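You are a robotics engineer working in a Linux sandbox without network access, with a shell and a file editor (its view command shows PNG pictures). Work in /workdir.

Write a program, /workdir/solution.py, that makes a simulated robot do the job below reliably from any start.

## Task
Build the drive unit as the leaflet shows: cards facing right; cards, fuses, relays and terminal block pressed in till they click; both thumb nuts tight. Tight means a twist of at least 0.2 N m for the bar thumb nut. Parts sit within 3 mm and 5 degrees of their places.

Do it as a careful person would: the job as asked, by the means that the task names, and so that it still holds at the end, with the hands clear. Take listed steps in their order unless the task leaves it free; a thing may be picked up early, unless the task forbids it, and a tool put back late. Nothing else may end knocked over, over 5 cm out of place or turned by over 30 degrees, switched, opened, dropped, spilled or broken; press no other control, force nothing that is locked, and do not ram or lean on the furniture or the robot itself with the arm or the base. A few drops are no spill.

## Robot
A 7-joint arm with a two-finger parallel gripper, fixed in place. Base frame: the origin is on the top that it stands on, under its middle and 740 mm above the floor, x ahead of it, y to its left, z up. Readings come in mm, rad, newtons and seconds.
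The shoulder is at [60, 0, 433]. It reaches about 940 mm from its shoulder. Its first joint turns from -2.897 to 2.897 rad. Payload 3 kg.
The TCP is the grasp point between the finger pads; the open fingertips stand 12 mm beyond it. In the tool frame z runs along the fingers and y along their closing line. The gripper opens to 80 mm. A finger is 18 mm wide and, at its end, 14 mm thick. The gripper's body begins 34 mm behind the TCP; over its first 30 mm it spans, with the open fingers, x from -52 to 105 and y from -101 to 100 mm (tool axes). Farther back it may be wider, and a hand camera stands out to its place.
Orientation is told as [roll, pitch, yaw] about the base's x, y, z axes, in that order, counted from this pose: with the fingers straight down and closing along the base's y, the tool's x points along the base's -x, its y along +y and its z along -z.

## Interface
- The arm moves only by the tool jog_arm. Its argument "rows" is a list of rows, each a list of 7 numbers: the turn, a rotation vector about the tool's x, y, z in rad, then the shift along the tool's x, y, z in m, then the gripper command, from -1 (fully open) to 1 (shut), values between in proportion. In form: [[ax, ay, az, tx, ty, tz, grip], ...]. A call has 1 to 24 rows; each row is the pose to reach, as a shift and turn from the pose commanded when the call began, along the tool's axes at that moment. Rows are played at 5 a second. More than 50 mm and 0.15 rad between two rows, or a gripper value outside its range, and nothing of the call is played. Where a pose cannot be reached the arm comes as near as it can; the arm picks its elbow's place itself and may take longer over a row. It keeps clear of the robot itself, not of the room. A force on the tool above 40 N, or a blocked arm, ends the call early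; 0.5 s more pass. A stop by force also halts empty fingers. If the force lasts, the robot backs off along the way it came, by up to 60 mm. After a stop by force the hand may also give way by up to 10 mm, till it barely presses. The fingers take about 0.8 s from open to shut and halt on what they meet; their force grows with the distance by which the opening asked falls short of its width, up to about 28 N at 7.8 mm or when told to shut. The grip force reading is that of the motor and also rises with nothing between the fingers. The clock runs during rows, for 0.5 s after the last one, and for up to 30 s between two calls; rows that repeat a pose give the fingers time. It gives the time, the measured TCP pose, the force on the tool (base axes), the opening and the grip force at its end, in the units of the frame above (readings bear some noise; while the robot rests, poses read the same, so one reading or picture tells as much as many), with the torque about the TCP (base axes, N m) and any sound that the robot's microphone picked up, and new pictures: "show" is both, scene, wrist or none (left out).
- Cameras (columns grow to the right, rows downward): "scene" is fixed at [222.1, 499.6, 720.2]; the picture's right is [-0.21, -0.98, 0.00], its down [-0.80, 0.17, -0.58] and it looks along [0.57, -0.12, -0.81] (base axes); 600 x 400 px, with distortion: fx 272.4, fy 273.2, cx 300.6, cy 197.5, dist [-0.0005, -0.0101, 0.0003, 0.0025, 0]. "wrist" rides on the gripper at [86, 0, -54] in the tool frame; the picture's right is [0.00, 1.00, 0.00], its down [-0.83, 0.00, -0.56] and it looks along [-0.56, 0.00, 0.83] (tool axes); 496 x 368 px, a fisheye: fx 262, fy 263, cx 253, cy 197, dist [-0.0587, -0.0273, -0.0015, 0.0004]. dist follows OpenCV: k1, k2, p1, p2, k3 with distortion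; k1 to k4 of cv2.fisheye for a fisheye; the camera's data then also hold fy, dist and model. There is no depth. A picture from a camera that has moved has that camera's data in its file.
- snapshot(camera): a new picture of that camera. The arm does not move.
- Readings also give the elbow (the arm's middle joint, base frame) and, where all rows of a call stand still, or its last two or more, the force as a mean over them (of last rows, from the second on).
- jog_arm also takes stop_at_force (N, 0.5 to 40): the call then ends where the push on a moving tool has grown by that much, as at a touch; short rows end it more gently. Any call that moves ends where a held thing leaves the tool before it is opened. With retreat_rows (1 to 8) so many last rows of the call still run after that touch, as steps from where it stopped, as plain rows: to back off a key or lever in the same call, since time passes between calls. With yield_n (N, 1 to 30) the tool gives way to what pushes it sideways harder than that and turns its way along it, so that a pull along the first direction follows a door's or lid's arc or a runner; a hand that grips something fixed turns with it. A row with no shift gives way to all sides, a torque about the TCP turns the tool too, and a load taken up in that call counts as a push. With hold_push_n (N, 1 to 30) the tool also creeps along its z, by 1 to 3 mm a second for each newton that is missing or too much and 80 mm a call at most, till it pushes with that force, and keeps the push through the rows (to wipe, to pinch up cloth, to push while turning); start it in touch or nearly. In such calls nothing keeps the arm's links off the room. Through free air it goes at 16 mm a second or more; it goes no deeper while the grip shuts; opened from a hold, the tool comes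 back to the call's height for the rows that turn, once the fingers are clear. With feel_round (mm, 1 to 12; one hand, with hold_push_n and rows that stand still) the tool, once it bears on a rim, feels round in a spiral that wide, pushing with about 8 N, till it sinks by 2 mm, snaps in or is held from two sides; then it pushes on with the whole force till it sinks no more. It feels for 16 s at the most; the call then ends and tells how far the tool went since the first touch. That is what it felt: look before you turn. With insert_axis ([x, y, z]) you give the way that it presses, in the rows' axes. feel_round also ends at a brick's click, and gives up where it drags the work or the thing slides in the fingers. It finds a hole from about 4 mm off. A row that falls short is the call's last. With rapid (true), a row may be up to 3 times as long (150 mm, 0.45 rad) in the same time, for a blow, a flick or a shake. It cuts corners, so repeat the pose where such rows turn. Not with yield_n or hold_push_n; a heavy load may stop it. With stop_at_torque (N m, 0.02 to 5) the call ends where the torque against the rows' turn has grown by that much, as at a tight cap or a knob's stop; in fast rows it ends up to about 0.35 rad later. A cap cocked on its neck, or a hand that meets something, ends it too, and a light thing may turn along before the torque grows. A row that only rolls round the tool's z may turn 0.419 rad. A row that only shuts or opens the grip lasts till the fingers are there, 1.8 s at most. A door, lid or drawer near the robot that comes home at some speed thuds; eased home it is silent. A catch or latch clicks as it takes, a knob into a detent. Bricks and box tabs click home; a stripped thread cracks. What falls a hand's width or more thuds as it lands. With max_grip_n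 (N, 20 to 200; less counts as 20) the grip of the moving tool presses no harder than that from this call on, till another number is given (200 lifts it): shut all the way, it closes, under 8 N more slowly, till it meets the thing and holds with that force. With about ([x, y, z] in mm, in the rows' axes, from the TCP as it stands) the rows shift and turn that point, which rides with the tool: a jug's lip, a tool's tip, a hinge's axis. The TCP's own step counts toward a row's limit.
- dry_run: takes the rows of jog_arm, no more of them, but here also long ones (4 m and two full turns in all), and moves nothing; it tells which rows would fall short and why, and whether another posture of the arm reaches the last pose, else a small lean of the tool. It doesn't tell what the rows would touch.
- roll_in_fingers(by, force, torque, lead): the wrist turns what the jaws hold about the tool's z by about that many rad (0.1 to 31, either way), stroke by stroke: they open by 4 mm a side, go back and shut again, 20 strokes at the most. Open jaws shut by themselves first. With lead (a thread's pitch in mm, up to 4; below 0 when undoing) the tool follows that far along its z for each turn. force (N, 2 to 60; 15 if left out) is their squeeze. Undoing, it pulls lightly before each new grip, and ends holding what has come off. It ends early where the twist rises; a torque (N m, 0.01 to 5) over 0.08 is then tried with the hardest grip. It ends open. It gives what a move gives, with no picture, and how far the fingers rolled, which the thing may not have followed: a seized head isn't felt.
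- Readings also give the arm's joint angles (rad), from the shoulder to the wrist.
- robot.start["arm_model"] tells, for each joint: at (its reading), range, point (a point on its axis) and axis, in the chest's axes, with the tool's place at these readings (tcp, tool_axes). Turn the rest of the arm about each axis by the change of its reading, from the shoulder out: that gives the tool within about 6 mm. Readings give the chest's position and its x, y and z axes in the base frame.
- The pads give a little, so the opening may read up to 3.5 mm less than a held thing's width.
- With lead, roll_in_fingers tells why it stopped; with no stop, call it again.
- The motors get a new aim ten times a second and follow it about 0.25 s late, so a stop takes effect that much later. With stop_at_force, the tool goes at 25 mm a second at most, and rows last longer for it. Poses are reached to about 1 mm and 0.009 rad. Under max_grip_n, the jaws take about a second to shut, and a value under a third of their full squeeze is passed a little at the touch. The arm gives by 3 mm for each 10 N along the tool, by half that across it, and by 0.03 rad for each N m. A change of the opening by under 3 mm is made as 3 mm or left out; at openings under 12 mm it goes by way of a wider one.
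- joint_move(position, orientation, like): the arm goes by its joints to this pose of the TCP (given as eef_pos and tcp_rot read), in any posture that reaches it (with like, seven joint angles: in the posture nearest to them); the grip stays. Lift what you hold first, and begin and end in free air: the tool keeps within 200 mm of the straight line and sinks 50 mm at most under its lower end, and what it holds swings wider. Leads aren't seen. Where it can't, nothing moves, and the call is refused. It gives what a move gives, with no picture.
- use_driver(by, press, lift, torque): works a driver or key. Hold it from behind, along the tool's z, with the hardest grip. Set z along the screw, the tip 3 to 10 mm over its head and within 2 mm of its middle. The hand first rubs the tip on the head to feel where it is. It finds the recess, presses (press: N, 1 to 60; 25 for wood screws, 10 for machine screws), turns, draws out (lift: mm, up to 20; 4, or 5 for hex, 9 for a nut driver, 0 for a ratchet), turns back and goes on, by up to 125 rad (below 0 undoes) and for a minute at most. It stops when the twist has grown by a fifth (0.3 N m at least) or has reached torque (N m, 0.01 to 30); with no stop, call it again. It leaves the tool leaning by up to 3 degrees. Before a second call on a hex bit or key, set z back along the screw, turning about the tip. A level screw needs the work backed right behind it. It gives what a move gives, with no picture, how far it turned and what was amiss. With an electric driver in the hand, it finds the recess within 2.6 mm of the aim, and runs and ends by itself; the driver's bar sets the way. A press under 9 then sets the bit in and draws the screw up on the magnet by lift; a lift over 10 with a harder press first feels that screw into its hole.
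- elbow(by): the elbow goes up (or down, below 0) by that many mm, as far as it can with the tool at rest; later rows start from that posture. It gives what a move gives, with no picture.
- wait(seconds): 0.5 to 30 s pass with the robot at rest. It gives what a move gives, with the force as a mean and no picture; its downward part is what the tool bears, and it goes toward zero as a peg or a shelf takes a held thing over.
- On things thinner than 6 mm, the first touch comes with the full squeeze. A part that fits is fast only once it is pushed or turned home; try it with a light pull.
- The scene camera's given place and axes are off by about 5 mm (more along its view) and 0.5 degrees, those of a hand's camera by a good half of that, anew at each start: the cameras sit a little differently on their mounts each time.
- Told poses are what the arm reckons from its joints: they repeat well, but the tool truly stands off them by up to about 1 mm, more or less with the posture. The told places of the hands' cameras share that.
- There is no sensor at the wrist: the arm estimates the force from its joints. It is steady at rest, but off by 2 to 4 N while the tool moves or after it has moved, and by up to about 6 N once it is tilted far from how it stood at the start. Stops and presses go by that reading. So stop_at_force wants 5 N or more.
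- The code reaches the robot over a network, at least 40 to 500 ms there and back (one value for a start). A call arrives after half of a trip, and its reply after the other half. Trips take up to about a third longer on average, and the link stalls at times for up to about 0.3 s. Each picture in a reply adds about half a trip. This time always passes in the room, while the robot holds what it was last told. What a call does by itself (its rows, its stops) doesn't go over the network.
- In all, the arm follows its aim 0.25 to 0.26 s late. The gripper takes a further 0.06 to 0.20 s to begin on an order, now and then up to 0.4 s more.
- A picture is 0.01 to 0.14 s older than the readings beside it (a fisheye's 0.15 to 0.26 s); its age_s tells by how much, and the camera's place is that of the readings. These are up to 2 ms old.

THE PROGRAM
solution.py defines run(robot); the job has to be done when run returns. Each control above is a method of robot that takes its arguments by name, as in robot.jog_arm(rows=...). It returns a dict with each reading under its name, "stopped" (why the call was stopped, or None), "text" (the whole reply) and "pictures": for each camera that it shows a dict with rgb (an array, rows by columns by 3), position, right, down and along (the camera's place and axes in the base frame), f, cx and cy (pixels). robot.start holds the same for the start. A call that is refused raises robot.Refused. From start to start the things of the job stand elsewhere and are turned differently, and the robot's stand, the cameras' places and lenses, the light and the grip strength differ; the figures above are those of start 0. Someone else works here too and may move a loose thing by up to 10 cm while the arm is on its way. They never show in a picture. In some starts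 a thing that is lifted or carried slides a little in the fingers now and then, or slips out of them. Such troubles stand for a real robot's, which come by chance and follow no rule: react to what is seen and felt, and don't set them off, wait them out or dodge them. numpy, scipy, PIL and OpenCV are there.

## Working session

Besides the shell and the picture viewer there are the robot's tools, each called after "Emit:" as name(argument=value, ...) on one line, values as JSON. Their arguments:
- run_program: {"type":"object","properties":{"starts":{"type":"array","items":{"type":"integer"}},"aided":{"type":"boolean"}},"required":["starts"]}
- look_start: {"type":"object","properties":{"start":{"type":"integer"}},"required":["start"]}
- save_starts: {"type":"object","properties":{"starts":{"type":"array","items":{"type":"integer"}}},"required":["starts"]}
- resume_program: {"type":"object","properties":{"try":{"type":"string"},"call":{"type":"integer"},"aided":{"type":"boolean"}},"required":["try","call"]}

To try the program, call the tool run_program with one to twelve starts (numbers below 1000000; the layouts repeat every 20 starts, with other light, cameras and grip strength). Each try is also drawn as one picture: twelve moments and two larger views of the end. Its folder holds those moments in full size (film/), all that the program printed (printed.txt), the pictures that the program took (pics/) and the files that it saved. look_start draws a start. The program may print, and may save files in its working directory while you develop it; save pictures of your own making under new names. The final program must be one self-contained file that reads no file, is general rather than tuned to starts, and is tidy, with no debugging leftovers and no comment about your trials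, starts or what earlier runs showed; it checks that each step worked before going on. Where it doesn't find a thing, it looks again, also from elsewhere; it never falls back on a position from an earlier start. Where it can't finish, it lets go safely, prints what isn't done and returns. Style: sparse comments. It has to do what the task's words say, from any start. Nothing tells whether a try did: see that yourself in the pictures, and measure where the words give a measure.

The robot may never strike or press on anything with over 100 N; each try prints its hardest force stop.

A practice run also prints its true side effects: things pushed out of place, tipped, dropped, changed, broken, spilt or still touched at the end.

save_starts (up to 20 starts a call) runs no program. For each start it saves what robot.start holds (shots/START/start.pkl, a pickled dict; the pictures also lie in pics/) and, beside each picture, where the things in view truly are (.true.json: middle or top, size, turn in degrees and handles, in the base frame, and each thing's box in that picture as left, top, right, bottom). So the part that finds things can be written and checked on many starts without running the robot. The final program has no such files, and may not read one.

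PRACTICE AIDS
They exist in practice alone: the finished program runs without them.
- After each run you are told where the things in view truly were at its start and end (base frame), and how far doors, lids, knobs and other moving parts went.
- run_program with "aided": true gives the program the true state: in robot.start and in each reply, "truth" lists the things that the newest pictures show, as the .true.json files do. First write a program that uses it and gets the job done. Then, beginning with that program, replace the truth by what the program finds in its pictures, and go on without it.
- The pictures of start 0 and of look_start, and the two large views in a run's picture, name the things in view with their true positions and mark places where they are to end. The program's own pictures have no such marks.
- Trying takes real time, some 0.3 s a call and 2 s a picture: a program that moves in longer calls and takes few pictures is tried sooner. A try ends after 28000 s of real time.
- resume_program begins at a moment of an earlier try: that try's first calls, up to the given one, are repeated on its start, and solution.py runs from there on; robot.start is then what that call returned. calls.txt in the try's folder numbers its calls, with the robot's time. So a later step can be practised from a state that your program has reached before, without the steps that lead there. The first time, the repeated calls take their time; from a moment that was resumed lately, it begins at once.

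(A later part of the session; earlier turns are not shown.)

```bash
cd /workdir/dev; cat job.py
```

```text
# ---------------------------------------------------------------- the job

ON_BOARD = (4, 4, .1, .002, .002, .12)
IN_HOLDER = (2, 4, .1, .02, .02, .04)
SHIFTED = (2, 2, .5, .003, .003, .02)


class Job:
    def __init__(self, robot):
        self.arm = Arm(robot)
        self.lenses = {camera: Lens(picture) for camera, picture in robot.start['pictures'].items()}
        self.mount = np.eye(4)
        self.board = Thing('kit board', board_solids(), None, at())
        self.chassis = Thing('chassis', chassis_solids(), self.board, at())
        self.leaflet = Thing('leaflet', BEHIND_BOARD, self.board, at())
        self.parts = [Part(kind, self.board, home, seat) for kind, home, seat in LEAFLET]
        self.things = [self.board, self.chassis, *self.parts]
        self.grasp = self.grip_doubt = None

    def others(self, thing):
        return [other for other in self.things if other is not thing]

    def relief(self, without=None):
        return Relief(self.board, self.others(without) + [self.leaflet])

    def route(self, relief, start, goal, part=None, grasp=None):
        points = hand_points(round(self.arm.width))[::5]
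        if part:
            points = np.vstack([points, apply(inv(grasp.pose), part.hull)])
        return relief.route(start, goal, points)

    def go(self, goal):
        held = next((part for part in self.parts if part.carrier is self.arm), None)
        self.arm.follow(self.route(self.relief(held), self.arm.pose, goal, held, self.grasp))

    # ------------------------------------------------------------ looking

    def look(self):
        picture = self.arm.stay(show='wrist')['pictures']['wrist']
        return View(picture, self.lenses['wrist'], self.mount, Thing('hand', hand_mask(self.arm.width), None, self.arm.pose))

    def confirm(self, part, view, spread=None):
        """Refines a part's pose; False, with the pose as it was, if the picture does not show it there."""
        before = part.local
        fit(view, self.things, [Doubt(part, spread or (IN_HOLDER if part.kind.rest == 'holder' else ON_BOARD))], (4, 2, 1))
        if support(view, self.others(part), part)[0] > (.1 if part.kind is FUSE or spread else .45):
            return True
        part.local = before
        return False

    def find_kit(self):
        cloud = surface(self.things, ('board', 'deck', 'yellow'))
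        evidence = [Evidence(View(self.arm.reply['pictures']['scene'], self.lenses['scene']), [])]
        self.arm.shift((0, 0, max(340 - self.arm.pose[2, 3], 0)))
        for bearing in (None, 0, .8, -.8, 1.6, -1.6):
            if bearing is None:
                guess, _ = search(evidence, cloud, scatter((350, 0, 0), 600, 30000), (50, 50, 0, 0, 0, .3))
                bearing = np.arctan2(guess[1, 3], guess[0, 3])
            self.arm.follow([at(yaw=bearing) @ at(420, 0, 340) @ DOWN])
            view = self.look()
            evidence.append(Evidence(view, []))
            self.board.pose, _ = search(evidence, cloud, scatter((350, 0, 0), 600, 30000), (50, 50, 0, 0, 0, .3))
            fit(view, self.things, [Doubt(self.board, (20, 20, 2, .005, .005, .1))], (4, 4, 2))
            gain, shown = evidence[-1].weigh(self.board.pose[None], *surface([self.board, self.chassis]))
            if gain[0] > .3 * shown[0] > 15:
                return
        raise Trouble('the kit was not found')

    def calibrate(self):
        """Finds how the wrist camera sits on the hand from views of the chassis from several sides."""
        sightings = []
        for x, y, yaw in ((0, -60, 90), (60, -10, 0), (0, 40, -90), (-100, 0, 0)):
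            with contextlib.suppress(Trouble):
                self.go(self.chassis.pose @ at(x, y, 170, np.radians(yaw)) @ DOWN)
                view = self.look()
                self.chassis.local = at()
                H = fit(view, self.things, [Doubt(self.chassis, (8, 8, 5, .02, .02, .05))], (4, 2, 1))
                sightings.append((view.camera, self.chassis.pose, H))
        if len(sightings) < 3:
            raise Trouble('the chassis could not be looked at')
        level = self.board.pose
        level = at(*level[:2, 3], 0, np.arctan2(level[1, 0], level[0, 0]))
        H = np.diag(np.array([3, 3, 3, .005, .005, .005, 20, 20, .3, .001, .001, .1]) ** -2)
        g = np.zeros(12)
        for camera, pose, information in sightings:
            J = np.c_[-adjoint(inv(pose) @ camera), np.eye(6)]
            weight = inv(inv(information) + np.diag(np.square([.3, .3, .3, .001, .001, .001])))
            H, g = H + J.T @ weight @ J, g + J.T @ weight @ twist_of(inv(level) @ pose)
        mount, chassis = np.linalg.solve(H, g).reshape(2, 6)
        self.mount = moved(mount)
        self.board.pose, self.chassis.local = level @ moved(chassis), at()

    def hunt(self, part):
        """Finds a part that is not where it was expected."""
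        relief, cloud, last = self.relief(part), surface([part]), part.pose
        feet = part.hull[part.hull[:, 2] < 1]

        def settle(poses):
            cells, z = relief.cells(feet @ poses[:, :3, :3].transpose(0, 2, 1) + poses[:, None, :3, 3])
            poses[:, 2, 3] += np.median(relief.heights[cells] - z, axis=1)
            return poses, 0

        evidence = []
        for x, y in ((-60, 0), (-60, -70), (-130, 0), (40, 0), (-60, 70)):
            with contextlib.suppress(Trouble):
                spot = apply(inv(self.board.pose), last[:3, 3])[:2] + (x, y)
                self.go(self.board.pose @ at(*np.clip(spot, (-180, -150), (230, 100)), 230) @ DOWN)
                view = self.look()
                evidence.append(Evidence(view, self.others(part)))
                part.pose, _ = search(evidence, cloud, scatter(last[:3, 3], 140, 40000), (6, 6, 0, 0, 0, .4), settle)
                if (inv(last) @ part.pose)[0, 0] < 0 and part.kind.rest != 'holder':
                    part.pose = part.pose @ at(yaw=np.pi)
                if self.confirm(part, view):
                    return
        part.pose = last
        raise Trouble('it was not found')

    # ------------------------------------------------------------ taking

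    def choose_grasp(self, part, origin, target, upright=False):
        """The easiest grasp that can take the part at the origin and leave it at the target, or None."""
        relief, options = self.relief(part), []
        for grasp in grasps(part.kind):
            ends = origin @ grasp.pose, target @ grasp.pose
            if max(end[2, 2] for end in ends) < -.5 and not (upright and grasp.pose[2, 2] > -.999):
                room = min(relief.room(ends[0], grasp.width + 10), relief.room(ends[1], grasp.width + 6))
                if room > 0:
                    options.append((grasp, grasp.cost + 6 / room, [raised(end, z) for end in ends for z in (0, 55)]))
        if not options:
            return None
        margins = self.arm.postures([pose for *_, poses in options for pose in poses])[1].reshape(-1, 4).min(1)
        costs = [cost + 12 * max(.3 - margin, 0) for (_, cost, _), margin in zip(options, margins)]
        for k in [k for k in np.argsort(costs) if margins[k] > 0][:20]:
            grasp, _, (source, _, goal, _) = options[k]
            self.arm.jaws(grasp.width + 10)
            carry = self.route(relief, source, goal, part, grasp)
            if self.arm.postures(carry)[1].min() > .02 and self.arm.can_follow(
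                    self.route(relief, self.arm.pose, source)[::2] + [source] + carry):
                return grasp
        return None

    def pick(self, part, grasp):
        planned = part.pose
        for height in (60, 22):
            goal = raised(part.pose @ grasp.pose, height)
            self.go(goal) if height > 30 else self.arm.gently(goal)
            if not self.confirm(part, self.look()):
                self.hunt(part)
            if part.distance(planned) > 8:
                raise Trouble('it has moved')
        goal = part.pose @ grasp.pose
        self.arm.settle(raised(goal, 22), 1.8)
        self.arm.gently(raised(goal, .3))
        self.arm.settle(goal, .7)
        self.arm.jaws(0)
        if abs(self.arm.width + 1 - grasp.width) > 3:
            raise Trouble('the fingers did not close on it')
        part.hand_to(self.arm)
        part.local = moved(twist_of(part.local @ grasp.pose) * (1, 0, 1, 0, 1, 0)) @ inv(grasp.pose)
        self.grasp = grasp
        self.expect_in_hand(part, .6)
        self.arm.gently(raised(self.arm.pose, 20), 20)

    def expect_in_hand(self, part, slide):
        swing = .04 if part.kind.rest == 'holder' else .008
        self.grip_doubt = Doubt(part, (.3, 1.2, slide, .01, swing, .01), self.arm.pose)

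    def notice_slide(self, part, view):
        slides = np.arange(-3, 16, 1.5)
        shares = support(view, self.others(part), part, [raised(part.pose, -slide) for slide in slides])
        slide = slides[np.argmax(shares + .04 * (slides == 0))]
        if slide:
            part.pose = raised(part.pose, -slide)
            self.expect_in_hand(part, 1.5)

    # ------------------------------------------------------------ placing

    def align(self, part, base, place, entry):
        """Brings the held part to just over its place, by what the camera sees of both."""
        feet = part.hull[part.hull[:, 2] < 1]

        def over(height):
            return base.pose @ place @ at(z=height) @ inv(part.local)

        self.go(over(entry + 30))
        self.arm.gently(over(entry + 14))
        for attempt in range(5):
            aimed = over(entry + 3)
            view = self.look()
            fit(view, self.things, [Doubt(base, SHIFTED), self.grip_doubt], (2,) if attempt else (4, 2))
            self.notice_slide(part, view)
            fit(view, self.things, [Doubt(base, SHIFTED), self.grip_doubt], (1,))
            held = apply(part.local, feet)
            self.arm.settle(over(entry + 3), .5 if attempt else 1.8, held)
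            if attempt and abs(apply(over(entry + 3), held) - apply(aimed, held))[:, :2].max() < .8:
                return

    def lower(self, part, base, place, entry, force):
        """Lowers the held part in short steps till it clicks or bears `force`; returns the height left."""
        seat, rest = base.pose @ place, self.arm.push
        self.arm.clicked = False
        for _ in range(70):
            height, load = (inv(seat) @ part.pose)[2, 3], self.arm.push - rest
            if load > (12 if self.arm.clicked else force) or height < -5:
                break
            step = 1.5 if load > 8 else 2 if height > entry - 3 else np.clip(height / 3, 2, 7)
            aim = self.arm.toward(seat @ at(z=height) @ inv(part.local)) if load < 5 else self.arm.pose
            self.arm.follow([frame(-step * seat[:3, 2]) @ aim])
        self.arm.shift(max(load - 2, 0) * .3 * seat[:3, 2])
        return height

    def let_go(self, part, base, place):
        self.arm.jaws(self.grasp.width + 6)
        part.carrier, part.local = base, place
        self.arm.gently(raised(self.arm.pose, 25), 15)

    def set_down(self, part, spot):
        self.align(part, self.board, spot, 14 if part.kind.rest == 'holder' else 4)
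        if self.lower(part, self.board, spot, 14, 7) > 4:
            raise Trouble('it did not go down')
        self.let_go(part, self.board, spot)

    def insert(self, part):
        kind = part.kind
        self.align(part, self.chassis, part.seat, kind.entry)
        height = self.lower(part, self.chassis, part.seat, kind.entry, 32 if kind.clicks else 9)
        if not (self.arm.clicked if kind.clicks else height < kind.entry - 3):
            raise Trouble('it did not go home')
        if kind is NUT:
            self.run_down(part, 42)
            self.tighten(part)
        self.let_go(part, self.chassis, part.seat)
        if not self.confirm(part, self.look(), (1, 1, 3, .03, .03, .03)) or part.distance(self.chassis.pose @ part.seat) > 4:
            print('DOUBT')
        part.local = part.seat

    def run_down(self, nut, angle):
        """Spins the nut down its stud; ends with the open hand unwound above it."""
        nut.carrier, nut.local = self.chassis, nut.seat
        for _ in range(4):
            reply = self.arm.call('roll_in_fingers', by=min(angle, 31), force=25, torque=.25, lead=1)
            angle -= reply['fingers rolled']
            if reply['stopped'] or angle < 1:
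                break
        self.arm.opening = self.arm.width
        self.arm.shift((0, 0, 22))
        self.arm.roll(-1 - self.arm.reply['joint angles'][6])

    def tighten(self, nut):
        """Turns the nut on with the hardest grip and measures the twist that it takes."""
        arm = self.arm
        for _ in range(4):
            arm.roll(.1)
            idle = arm.reply['ft_torque'][2]
            fit(self.look(), self.things, [Doubt(self.chassis, SHIFTED), Doubt(nut, (.5, .5, 3, .005, .005, .01))], (4, 2, 1))
            goal = at(*nut.pose[:3, 3], unfolded(arm.pose)[6]) @ at(z=18.5) @ DOWN
            arm.settle(raised(goal, 22), 1.8)
            arm.gently(goal)
            arm.settle(goal, .7)
            arm.jaws(0)
            twists = []
            while len(twists) < 12 and max(twists, default=0) < .36:
                arm.roll(.07)
                twists.append(arm.reply['ft_torque'][2] - idle)
            print('   twists', idle, np.round(twists, 2), nut.local[:3, 3] - nut.seat[:3, 3])
            if max(twists) > .28:
                return
            self.run_down(nut, 12)
        raise Trouble('it did not come tight')

    def free_spots(self, part):
        """Places on the board to put a part down, those in easiest reach first."""
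        spots = [peer.home for peer in self.parts if peer.kind.rest == part.kind.rest]
        if part.kind.rest == 'floor':
            spots = [at(x, y, FLOOR) for x in range(195, 330, 40) for y in range(-60, 70, 40)]
        loose = [other for other in self.parts if other is not part and other.carrier is self.board]
        spots = [spot for spot in spots if all(np.linalg.norm((other.local - spot)[:2, 3]) > 45 for other in loose)]
        return sorted(spots, key=lambda spot: abs(np.linalg.norm((self.board.pose @ spot)[:2, 3]) - 550))

    def fetch(self, part):
        """Gets the part into the hand in a grasp that suits its seat, setting it down on the way if need be."""
        seat, upright = self.chassis.pose @ part.seat, part.kind is NUT
        grasp = self.choose_grasp(part, part.pose, seat, upright)
        for spot in [] if grasp else self.free_spots(part):
            if self.choose_grasp(part, self.board.pose @ spot, seat, upright):
                first = self.choose_grasp(part, part.pose, self.board.pose @ spot)
                if first:
                    self.pick(part, first)
                    self.set_down(part, spot)
                    grasp = self.choose_grasp(part, part.pose, seat, upright)
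                    break
        if not grasp:
            raise Trouble('no grasp was found')
        self.pick(part, grasp)

    def recover(self, part):
        """Gets the hand clear after trouble, with the part if it is still held."""
        self.arm.stay()
        if part.carrier is self.arm and abs(self.arm.width + 1 - self.grasp.width) > 3:
            part.carrier, part.local = self.board, part.home
        if part.carrier is not self.arm:
            self.arm.jaws(max(self.arm.width + 6, self.arm.opening))
        self.arm.gently(raised(self.arm.pose, 30), 20)

    def install(self, part):
        for _ in range(5):
            try:
                if part.carrier is not self.arm:
                    self.fetch(part)
                return self.insert(part)
            except Trouble as trouble:
                print(f'{part.name}: {trouble}')
                with contextlib.suppress(Trouble):
                    self.recover(part)
        raise Trouble(f'the {part.name} could not be fitted')

    def withdraw(self):
        self.go(self.chassis.pose @ at(0, -20, 190) @ DOWN)
        self.arm.straighten()


def run(robot):
    job = Job(robot)
    try:
        job.find_kit()
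        job.calibrate()
        for part in job.parts:
            job.install(part)
            job.withdraw()
    except Trouble as trouble:
        print(f'Stopped: {trouble}.')
```

```bash
cd /workdir/dev; cat devwrap.py build.py lib.py q8.py trace.py ed.py; ls /workdir /workdir/runs 2>/dev/null | head -60
```

```text
# ================================================================ DEV ONLY
import pickle, time as _time, os, sys, traceback
np.set_printoptions(suppress=True, precision=2, linewidth=250); _U = np.array([1, 1, 1, 1e3, 1e3, 1e3])
_skip = ('time', 'eef_pos', 'tcp_rot', 'ft_force', 'ft_torque', 'grip_width', 'finger_force', 'joint angles', 'elbow', 'chest position', 'chest axes', "joints allow a turn about the tool's z of", 'mean force')
class _Spy:
    def __init__(s, robot): s._r = robot; s.Refused = robot.Refused; s.start = robot.start; s.n = 0; s.job = None; s.t0 = _time.time(); s.log = open('states.pkl', 'wb')
    def __getattr__(s, name):
        def f(**kw):
            s.n += 1; t = _time.time()
            try: r = getattr(s._r, name)(**kw)
            except s.Refused as e: print(s.n, name, 'REFUSED', e); raise
            if name == 'dry_run': print(s.n, 'dry', r['text'][:200].replace('\n', '|'), f'{_time.time()-t:.1f}s'); return r
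            j = s.job; K = inv(j.chassis.pose); who = [x.name for x in traceback.extract_stack()[:-1] if x.name in vars(Job)]
            extra = '|'.join(l for l in r['text'].split('\n') if l.split(':')[0] not in _skip and 'picture' not in l and 'stops so far' not in l)
            held = [p for p in j.parts if p.carrier is j.arm]; old = j.arm.reply; j.arm.reply = r
            where = ('seat', (twist_of(inv(j.chassis.pose @ held[0].seat) @ held[0].pose) * _U).round(1)) if held else ('tcp', apply(K, r['eef_pos']).round(1))
            print(s.n, f"{r['time']:.0f}s", '.'.join(who[-2:]), name[:4] if name != 'jog_arm' else len(kw['rows']), *where, 'F', (K[:3, :3] @ r['ft_force']).round(1), 'w', r['grip_width'],
                  *(['q', np.round(r['joint angles'], 1)] if who and who[-1] in ('go', 'withdraw') else []), *(['T', np.round(r['ft_torque'], 2)] if 'tighten' in who else []), extra[:330], flush=True)
            for t in r.get('truth', []):
                if 'nut' in t['name'] and t['centre'][2] > 90 and who[-1] in ('let_go', 'run_down'): print('   nut', t['centre'], t['yaw'])
            j.arm.reply = old; pickle.dump(dict(_state(j), n=s.n), s.log); s.log.flush()
            return r
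        return f
def _state(j): return dict(mount=j.mount, things=[('arm' if t.carrier is j.arm else j.things.index(t.carrier) if t.carrier else None, t.local) for t in j.things], opening=j.arm.opening, grasp=j.grasp and (j.grasp.pose, j.grasp.width), doubt=j.grip_doubt and (j.things.index(j.grip_doubt.thing), j.grip_doubt.expected, j.grip_doubt.information))
_look, _fit, _support, _choose = Job.look, fit, support, Job.choose_grasp
def look(j):
    v = _look(j); s = j.arm.robot; r = j.arm.reply
    pickle.dump(dict(pic=r['pictures']['wrist'], r={k: x for k, x in r.items() if k != 'pictures'}, state=_state(j), who=[x.name for x in traceback.extract_stack() if x.name in vars(Job)]), open(f'v{s.n:04d}.pkl', 'wb')); return v
def fit(view, things, doubts, scales):
    t = _time.time(); H = _fit(view, things, doubts, scales)
    print('   fit', *[f'{d.thing.name} {(d.shift * _U).round(1)}' for d in doubts], f'{_time.time()-t:.1f}s'); return H
def support(view, others, thing, *a):
    r = _support(view, others, thing, *a); print('   like', thing.name, (r * 100).round().astype(int)); return r
def choose(j, part, *a, **k):
    g = _choose(j, part, *a, **k); print('   grasp', g and (Rotation.from_matrix((g.pose @ inv(DOWN))[:3, :3]).as_euler('ZXY', degrees=True).round(), g.pose[:3, 3].round(1), g.width)); return g
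Job.look, Job.choose_grasp = look, choose
_init, _install, _find, _cal = Job.__init__, Job.install, Job.find_kit, Job.calibrate
def init(j, robot):
    _init(j, robot); robot.job = j
def find(j):
    if not RESUME: return _find(j)
    st = _resumed(); j.mount = st['mount']; j.arm.opening = st['opening']; j.arm.robot.n = st['n']
    for t, (c, l) in zip(j.things, st['things']): t.carrier, t.local = (None if c is None else j.arm if c == 'arm' else j.things[c]), l
    if st['grasp']:
        j.grasp = Grasp(*st['grasp'], 0); j.grip_doubt = Doubt(j.things[st['doubt'][0]], np.ones(6)); j.grip_doubt.expected, j.grip_doubt.information = st['doubt'][1:]
    if 'experiment' in globals(): experiment(j); raise Trouble('experiment over')
def _resumed():
    f = open(RESUME[0] + '/states.pkl', 'rb'); last = None
    with contextlib.suppress(EOFError):
        while True:
            st = pickle.load(f)
            if st['n'] > RESUME[1]: return dict(st, n=RESUME[1], opening=last["opening"])
            last = st
    return last
def cal(j):
    if not RESUME: _cal(j); print('MOUNT', twist_of(j.mount) * _U, 'board', twist_of(j.board.pose))
def install(j, part):
    k = j.parts.index(part); s = j.arm.robot
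    if part.carrier is j.chassis or ONLY and k not in ONLY: part.skipped = True; return
    print(f'=== part {k} {part.name} call {s.n} real {_time.time()-s.t0:.0f}s cpu {_time.process_time():.0f}s')
    j.arm.robot.skip = False
    return _install(j, part)
_withdraw = Job.withdraw
def withdraw(j):
    if j.arm.robot.__dict__.get('last') != j.arm.robot.n: _withdraw(j)
    j.arm.robot.last = j.arm.robot.n
Job.__init__, Job.install, Job.find_kit, Job.calibrate, Job.withdraw = init, install, find, cal, withdraw
_run = run
def run(robot):
    s = _Spy(robot)
    if RESUME: s.start = dict(pickle.load(open(RESUME[0] + '/start.pkl', 'rb')), **{k: v for k, v in robot.start.items() if k not in ('pictures', 'arm_model')}); s.last = RESUME[1]
    pickle.dump(s.start, open('start.pkl', 'wb'))
    _run(s); print(f'END real {_time.time()-s.t0:.0f}s cpu {_time.process_time():.0f}s')
import sys,os
D=os.path.dirname(os.path.abspath(__file__))
a=dict(x.split('=') for x in sys.argv[1:] if '=' in x)
s=''.join(open(f'{D}/{f}.py').read() for f in ('core','model','eyes','arm','plan','job'))
s=''.join(l for l in s.splitlines(True) if 'compare.last' not in l)
if 'final' not in sys.argv:
    s+=f"\n\nONLY = {a.get('only','None')}\nRESUME = {(('/workdir/runs/'+a['resume'].split(':')[0], int(a['resume'].split(':')[1])) if 'resume' in a else None)!r}\n"+open(f'{D}/devwrap.py').read()
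    if 'extra' in a: s+=open(f"{D}/{a['extra']}").read()
compile(s,'solution.py','exec'); open(f'{D}/../solution.py','w').write(s); print(len(s.splitlines()),'lines')
import os,pickle,time
D=os.path.dirname(os.path.abspath(__file__))
from scipy.linalg import block_diag
for f in ('core','model','eyes','arm','plan','job'):
    if os.path.exists(f'{D}/{f}.py'): exec(compile(open(f'{D}/{f}.py').read(),f'{f}.py','exec'))
from vis import load,save,gam
from kits import kit
np.set_printoptions(suppress=True,precision=2,linewidth=200); U=np.array([1,1,1,1e3,1e3,1e3])
def toolpose(r):
    T=frame(r['eef_pos']); T[:3,:3]=Rotation.from_euler('xyz',r['tcp_rot']).as_matrix()@DOWN[:3,:3]; return T
def world(i):
    x,y,a=kit(i); b=Thing('board',board_solids(),None,at(x,y,0,a)); c=Thing('chassis',chassis_solids(),b,at()); return [b,c]+[Part(k,b,h,s) for k,h,s in LEAFLET]
L0={}
def view(f,mount=np.eye(4)):
    d=load(f); l=L0.setdefault(d['pic']['f'],Lens(d['pic'])); return View(d['pic'],l,mount,Thing('hand',hand_mask(d['r']['grip_width']),None,toolpose(d['r'])))
def show(v,things,z=3,box=(0,0,496,368),plain=False):
    box=np.clip(np.array(box).astype(int),0,v.lens.shape[::-1]*2); dep,lab,_=render(v.lens,v.bodies(things),1,box)
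    im=cv2.resize(gam(v.rgb[box[1]:box[3],box[0]:box[2]],.7),None,fx=z,fy=z,interpolation=cv2.INTER_CUBIC)
    if plain: return im
    for ax in (0,1):
        vv,u=np.nonzero(np.diff(lab,axis=1-ax)); k=(u+vv)%2==0; u,vv=u[k],vv[k]
        im[np.clip(((vv+.5+.5*ax)*z/2).astype(int),0,im.shape[0]-1),np.clip(((u+.5+.5*(1-ax))*z/2).astype(int),0,im.shape[1]-1)]=(255,0,255)
    return im
def rec(f):
    """view and things as the run believed them when the picture was taken"""
    d=load(f); st=d['state']; v=view(f,st['mount']); T=world(0)
    for t,(c,l) in zip(T,st['things']): t.carrier,t.local=(v.hand if c=='arm' else None if c is None else T[c]),l
    return v,T
def around(v,p,w=80,h=80):
    c=v.lens.project(apply(inv(v.camera)@p.pose,p.hull.mean(0))); c=np.clip(c,(w,h),(496-w,368-h)); return np.r_[c-(w,h),c+(w,h)].round()
from lib import *
import sys
ims=[]; w,h,z=map(int,sys.argv[1].split(','))
for f in sys.argv[2:]:
    f,k=f.split(':'); v,T=rec(f'../runs/{f}.pkl'); p=T[2+int(k)]; box=around(v,p,w,h)
    ims.append(np.vstack([show(v,T,z,box,True),show(v,T,z,box)]))
save('q8',np.hstack(ims))
import sys,re
for f in sys.argv[2:]:
    part=None; out={}
    for l in open(f'/workdir/runs/{f}/printed.txt'):
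        m=re.match(r'=== part (\d+)',l)
        if m: part=int(m[1])
        m=re.search(r'lower \S+ seat \[([^]]*)\] F \[([^]]*)\]',l)
        if m:
            p=list(map(float,m[1].split())); F=list(map(float,m[2].split()))
            out.setdefault(part,[]).append((f'{p[2]:.0f}:{F[2]:.0f}'+('*' if 'snap' in l else ''),p[:2]))
    for k,v in out.items():
        if k in eval(sys.argv[1]): print(f[-7:],k,' '.join(x[0] for x in v[:32]),v[-1][1])
def sub(f,*pairs):
    s=open(f).read()
    for a,b in zip(pairs[::2],pairs[1::2]):
        assert a in s,(f,a)
        s=s.replace(a,b)
    open(f,'w').write(s)
def cut(f,a,b,new):
    s=open(f).read(); i=s.index(a); j=s.index(b,i) if b else len(s); open(f,'w').write(s[:i]+new+s[j:])
/workdir:
dev
pics
runs
shots
solution.py
start0

/workdir/runs:
002_start7
003_start11
004_start11
005_start5
006_start16
007_start2
008_start5
009_start5
010_start2
011_start2
012_start0
013_start1
014_start1
015_start0
015_start2
016_start0
016_start12
016_start2
016_start5
017_start5
```

```bash
cd /workdir/dev; python build.py; wc -l ../solution.py; python -c "import ast;ast.parse(open('/workdir/solution.py').read())"; df -h /workdir | tail -1
```

```text
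1287 lines
1287 ../solution.py
/dev/vda        252G  2.0G   80G   3% /
```

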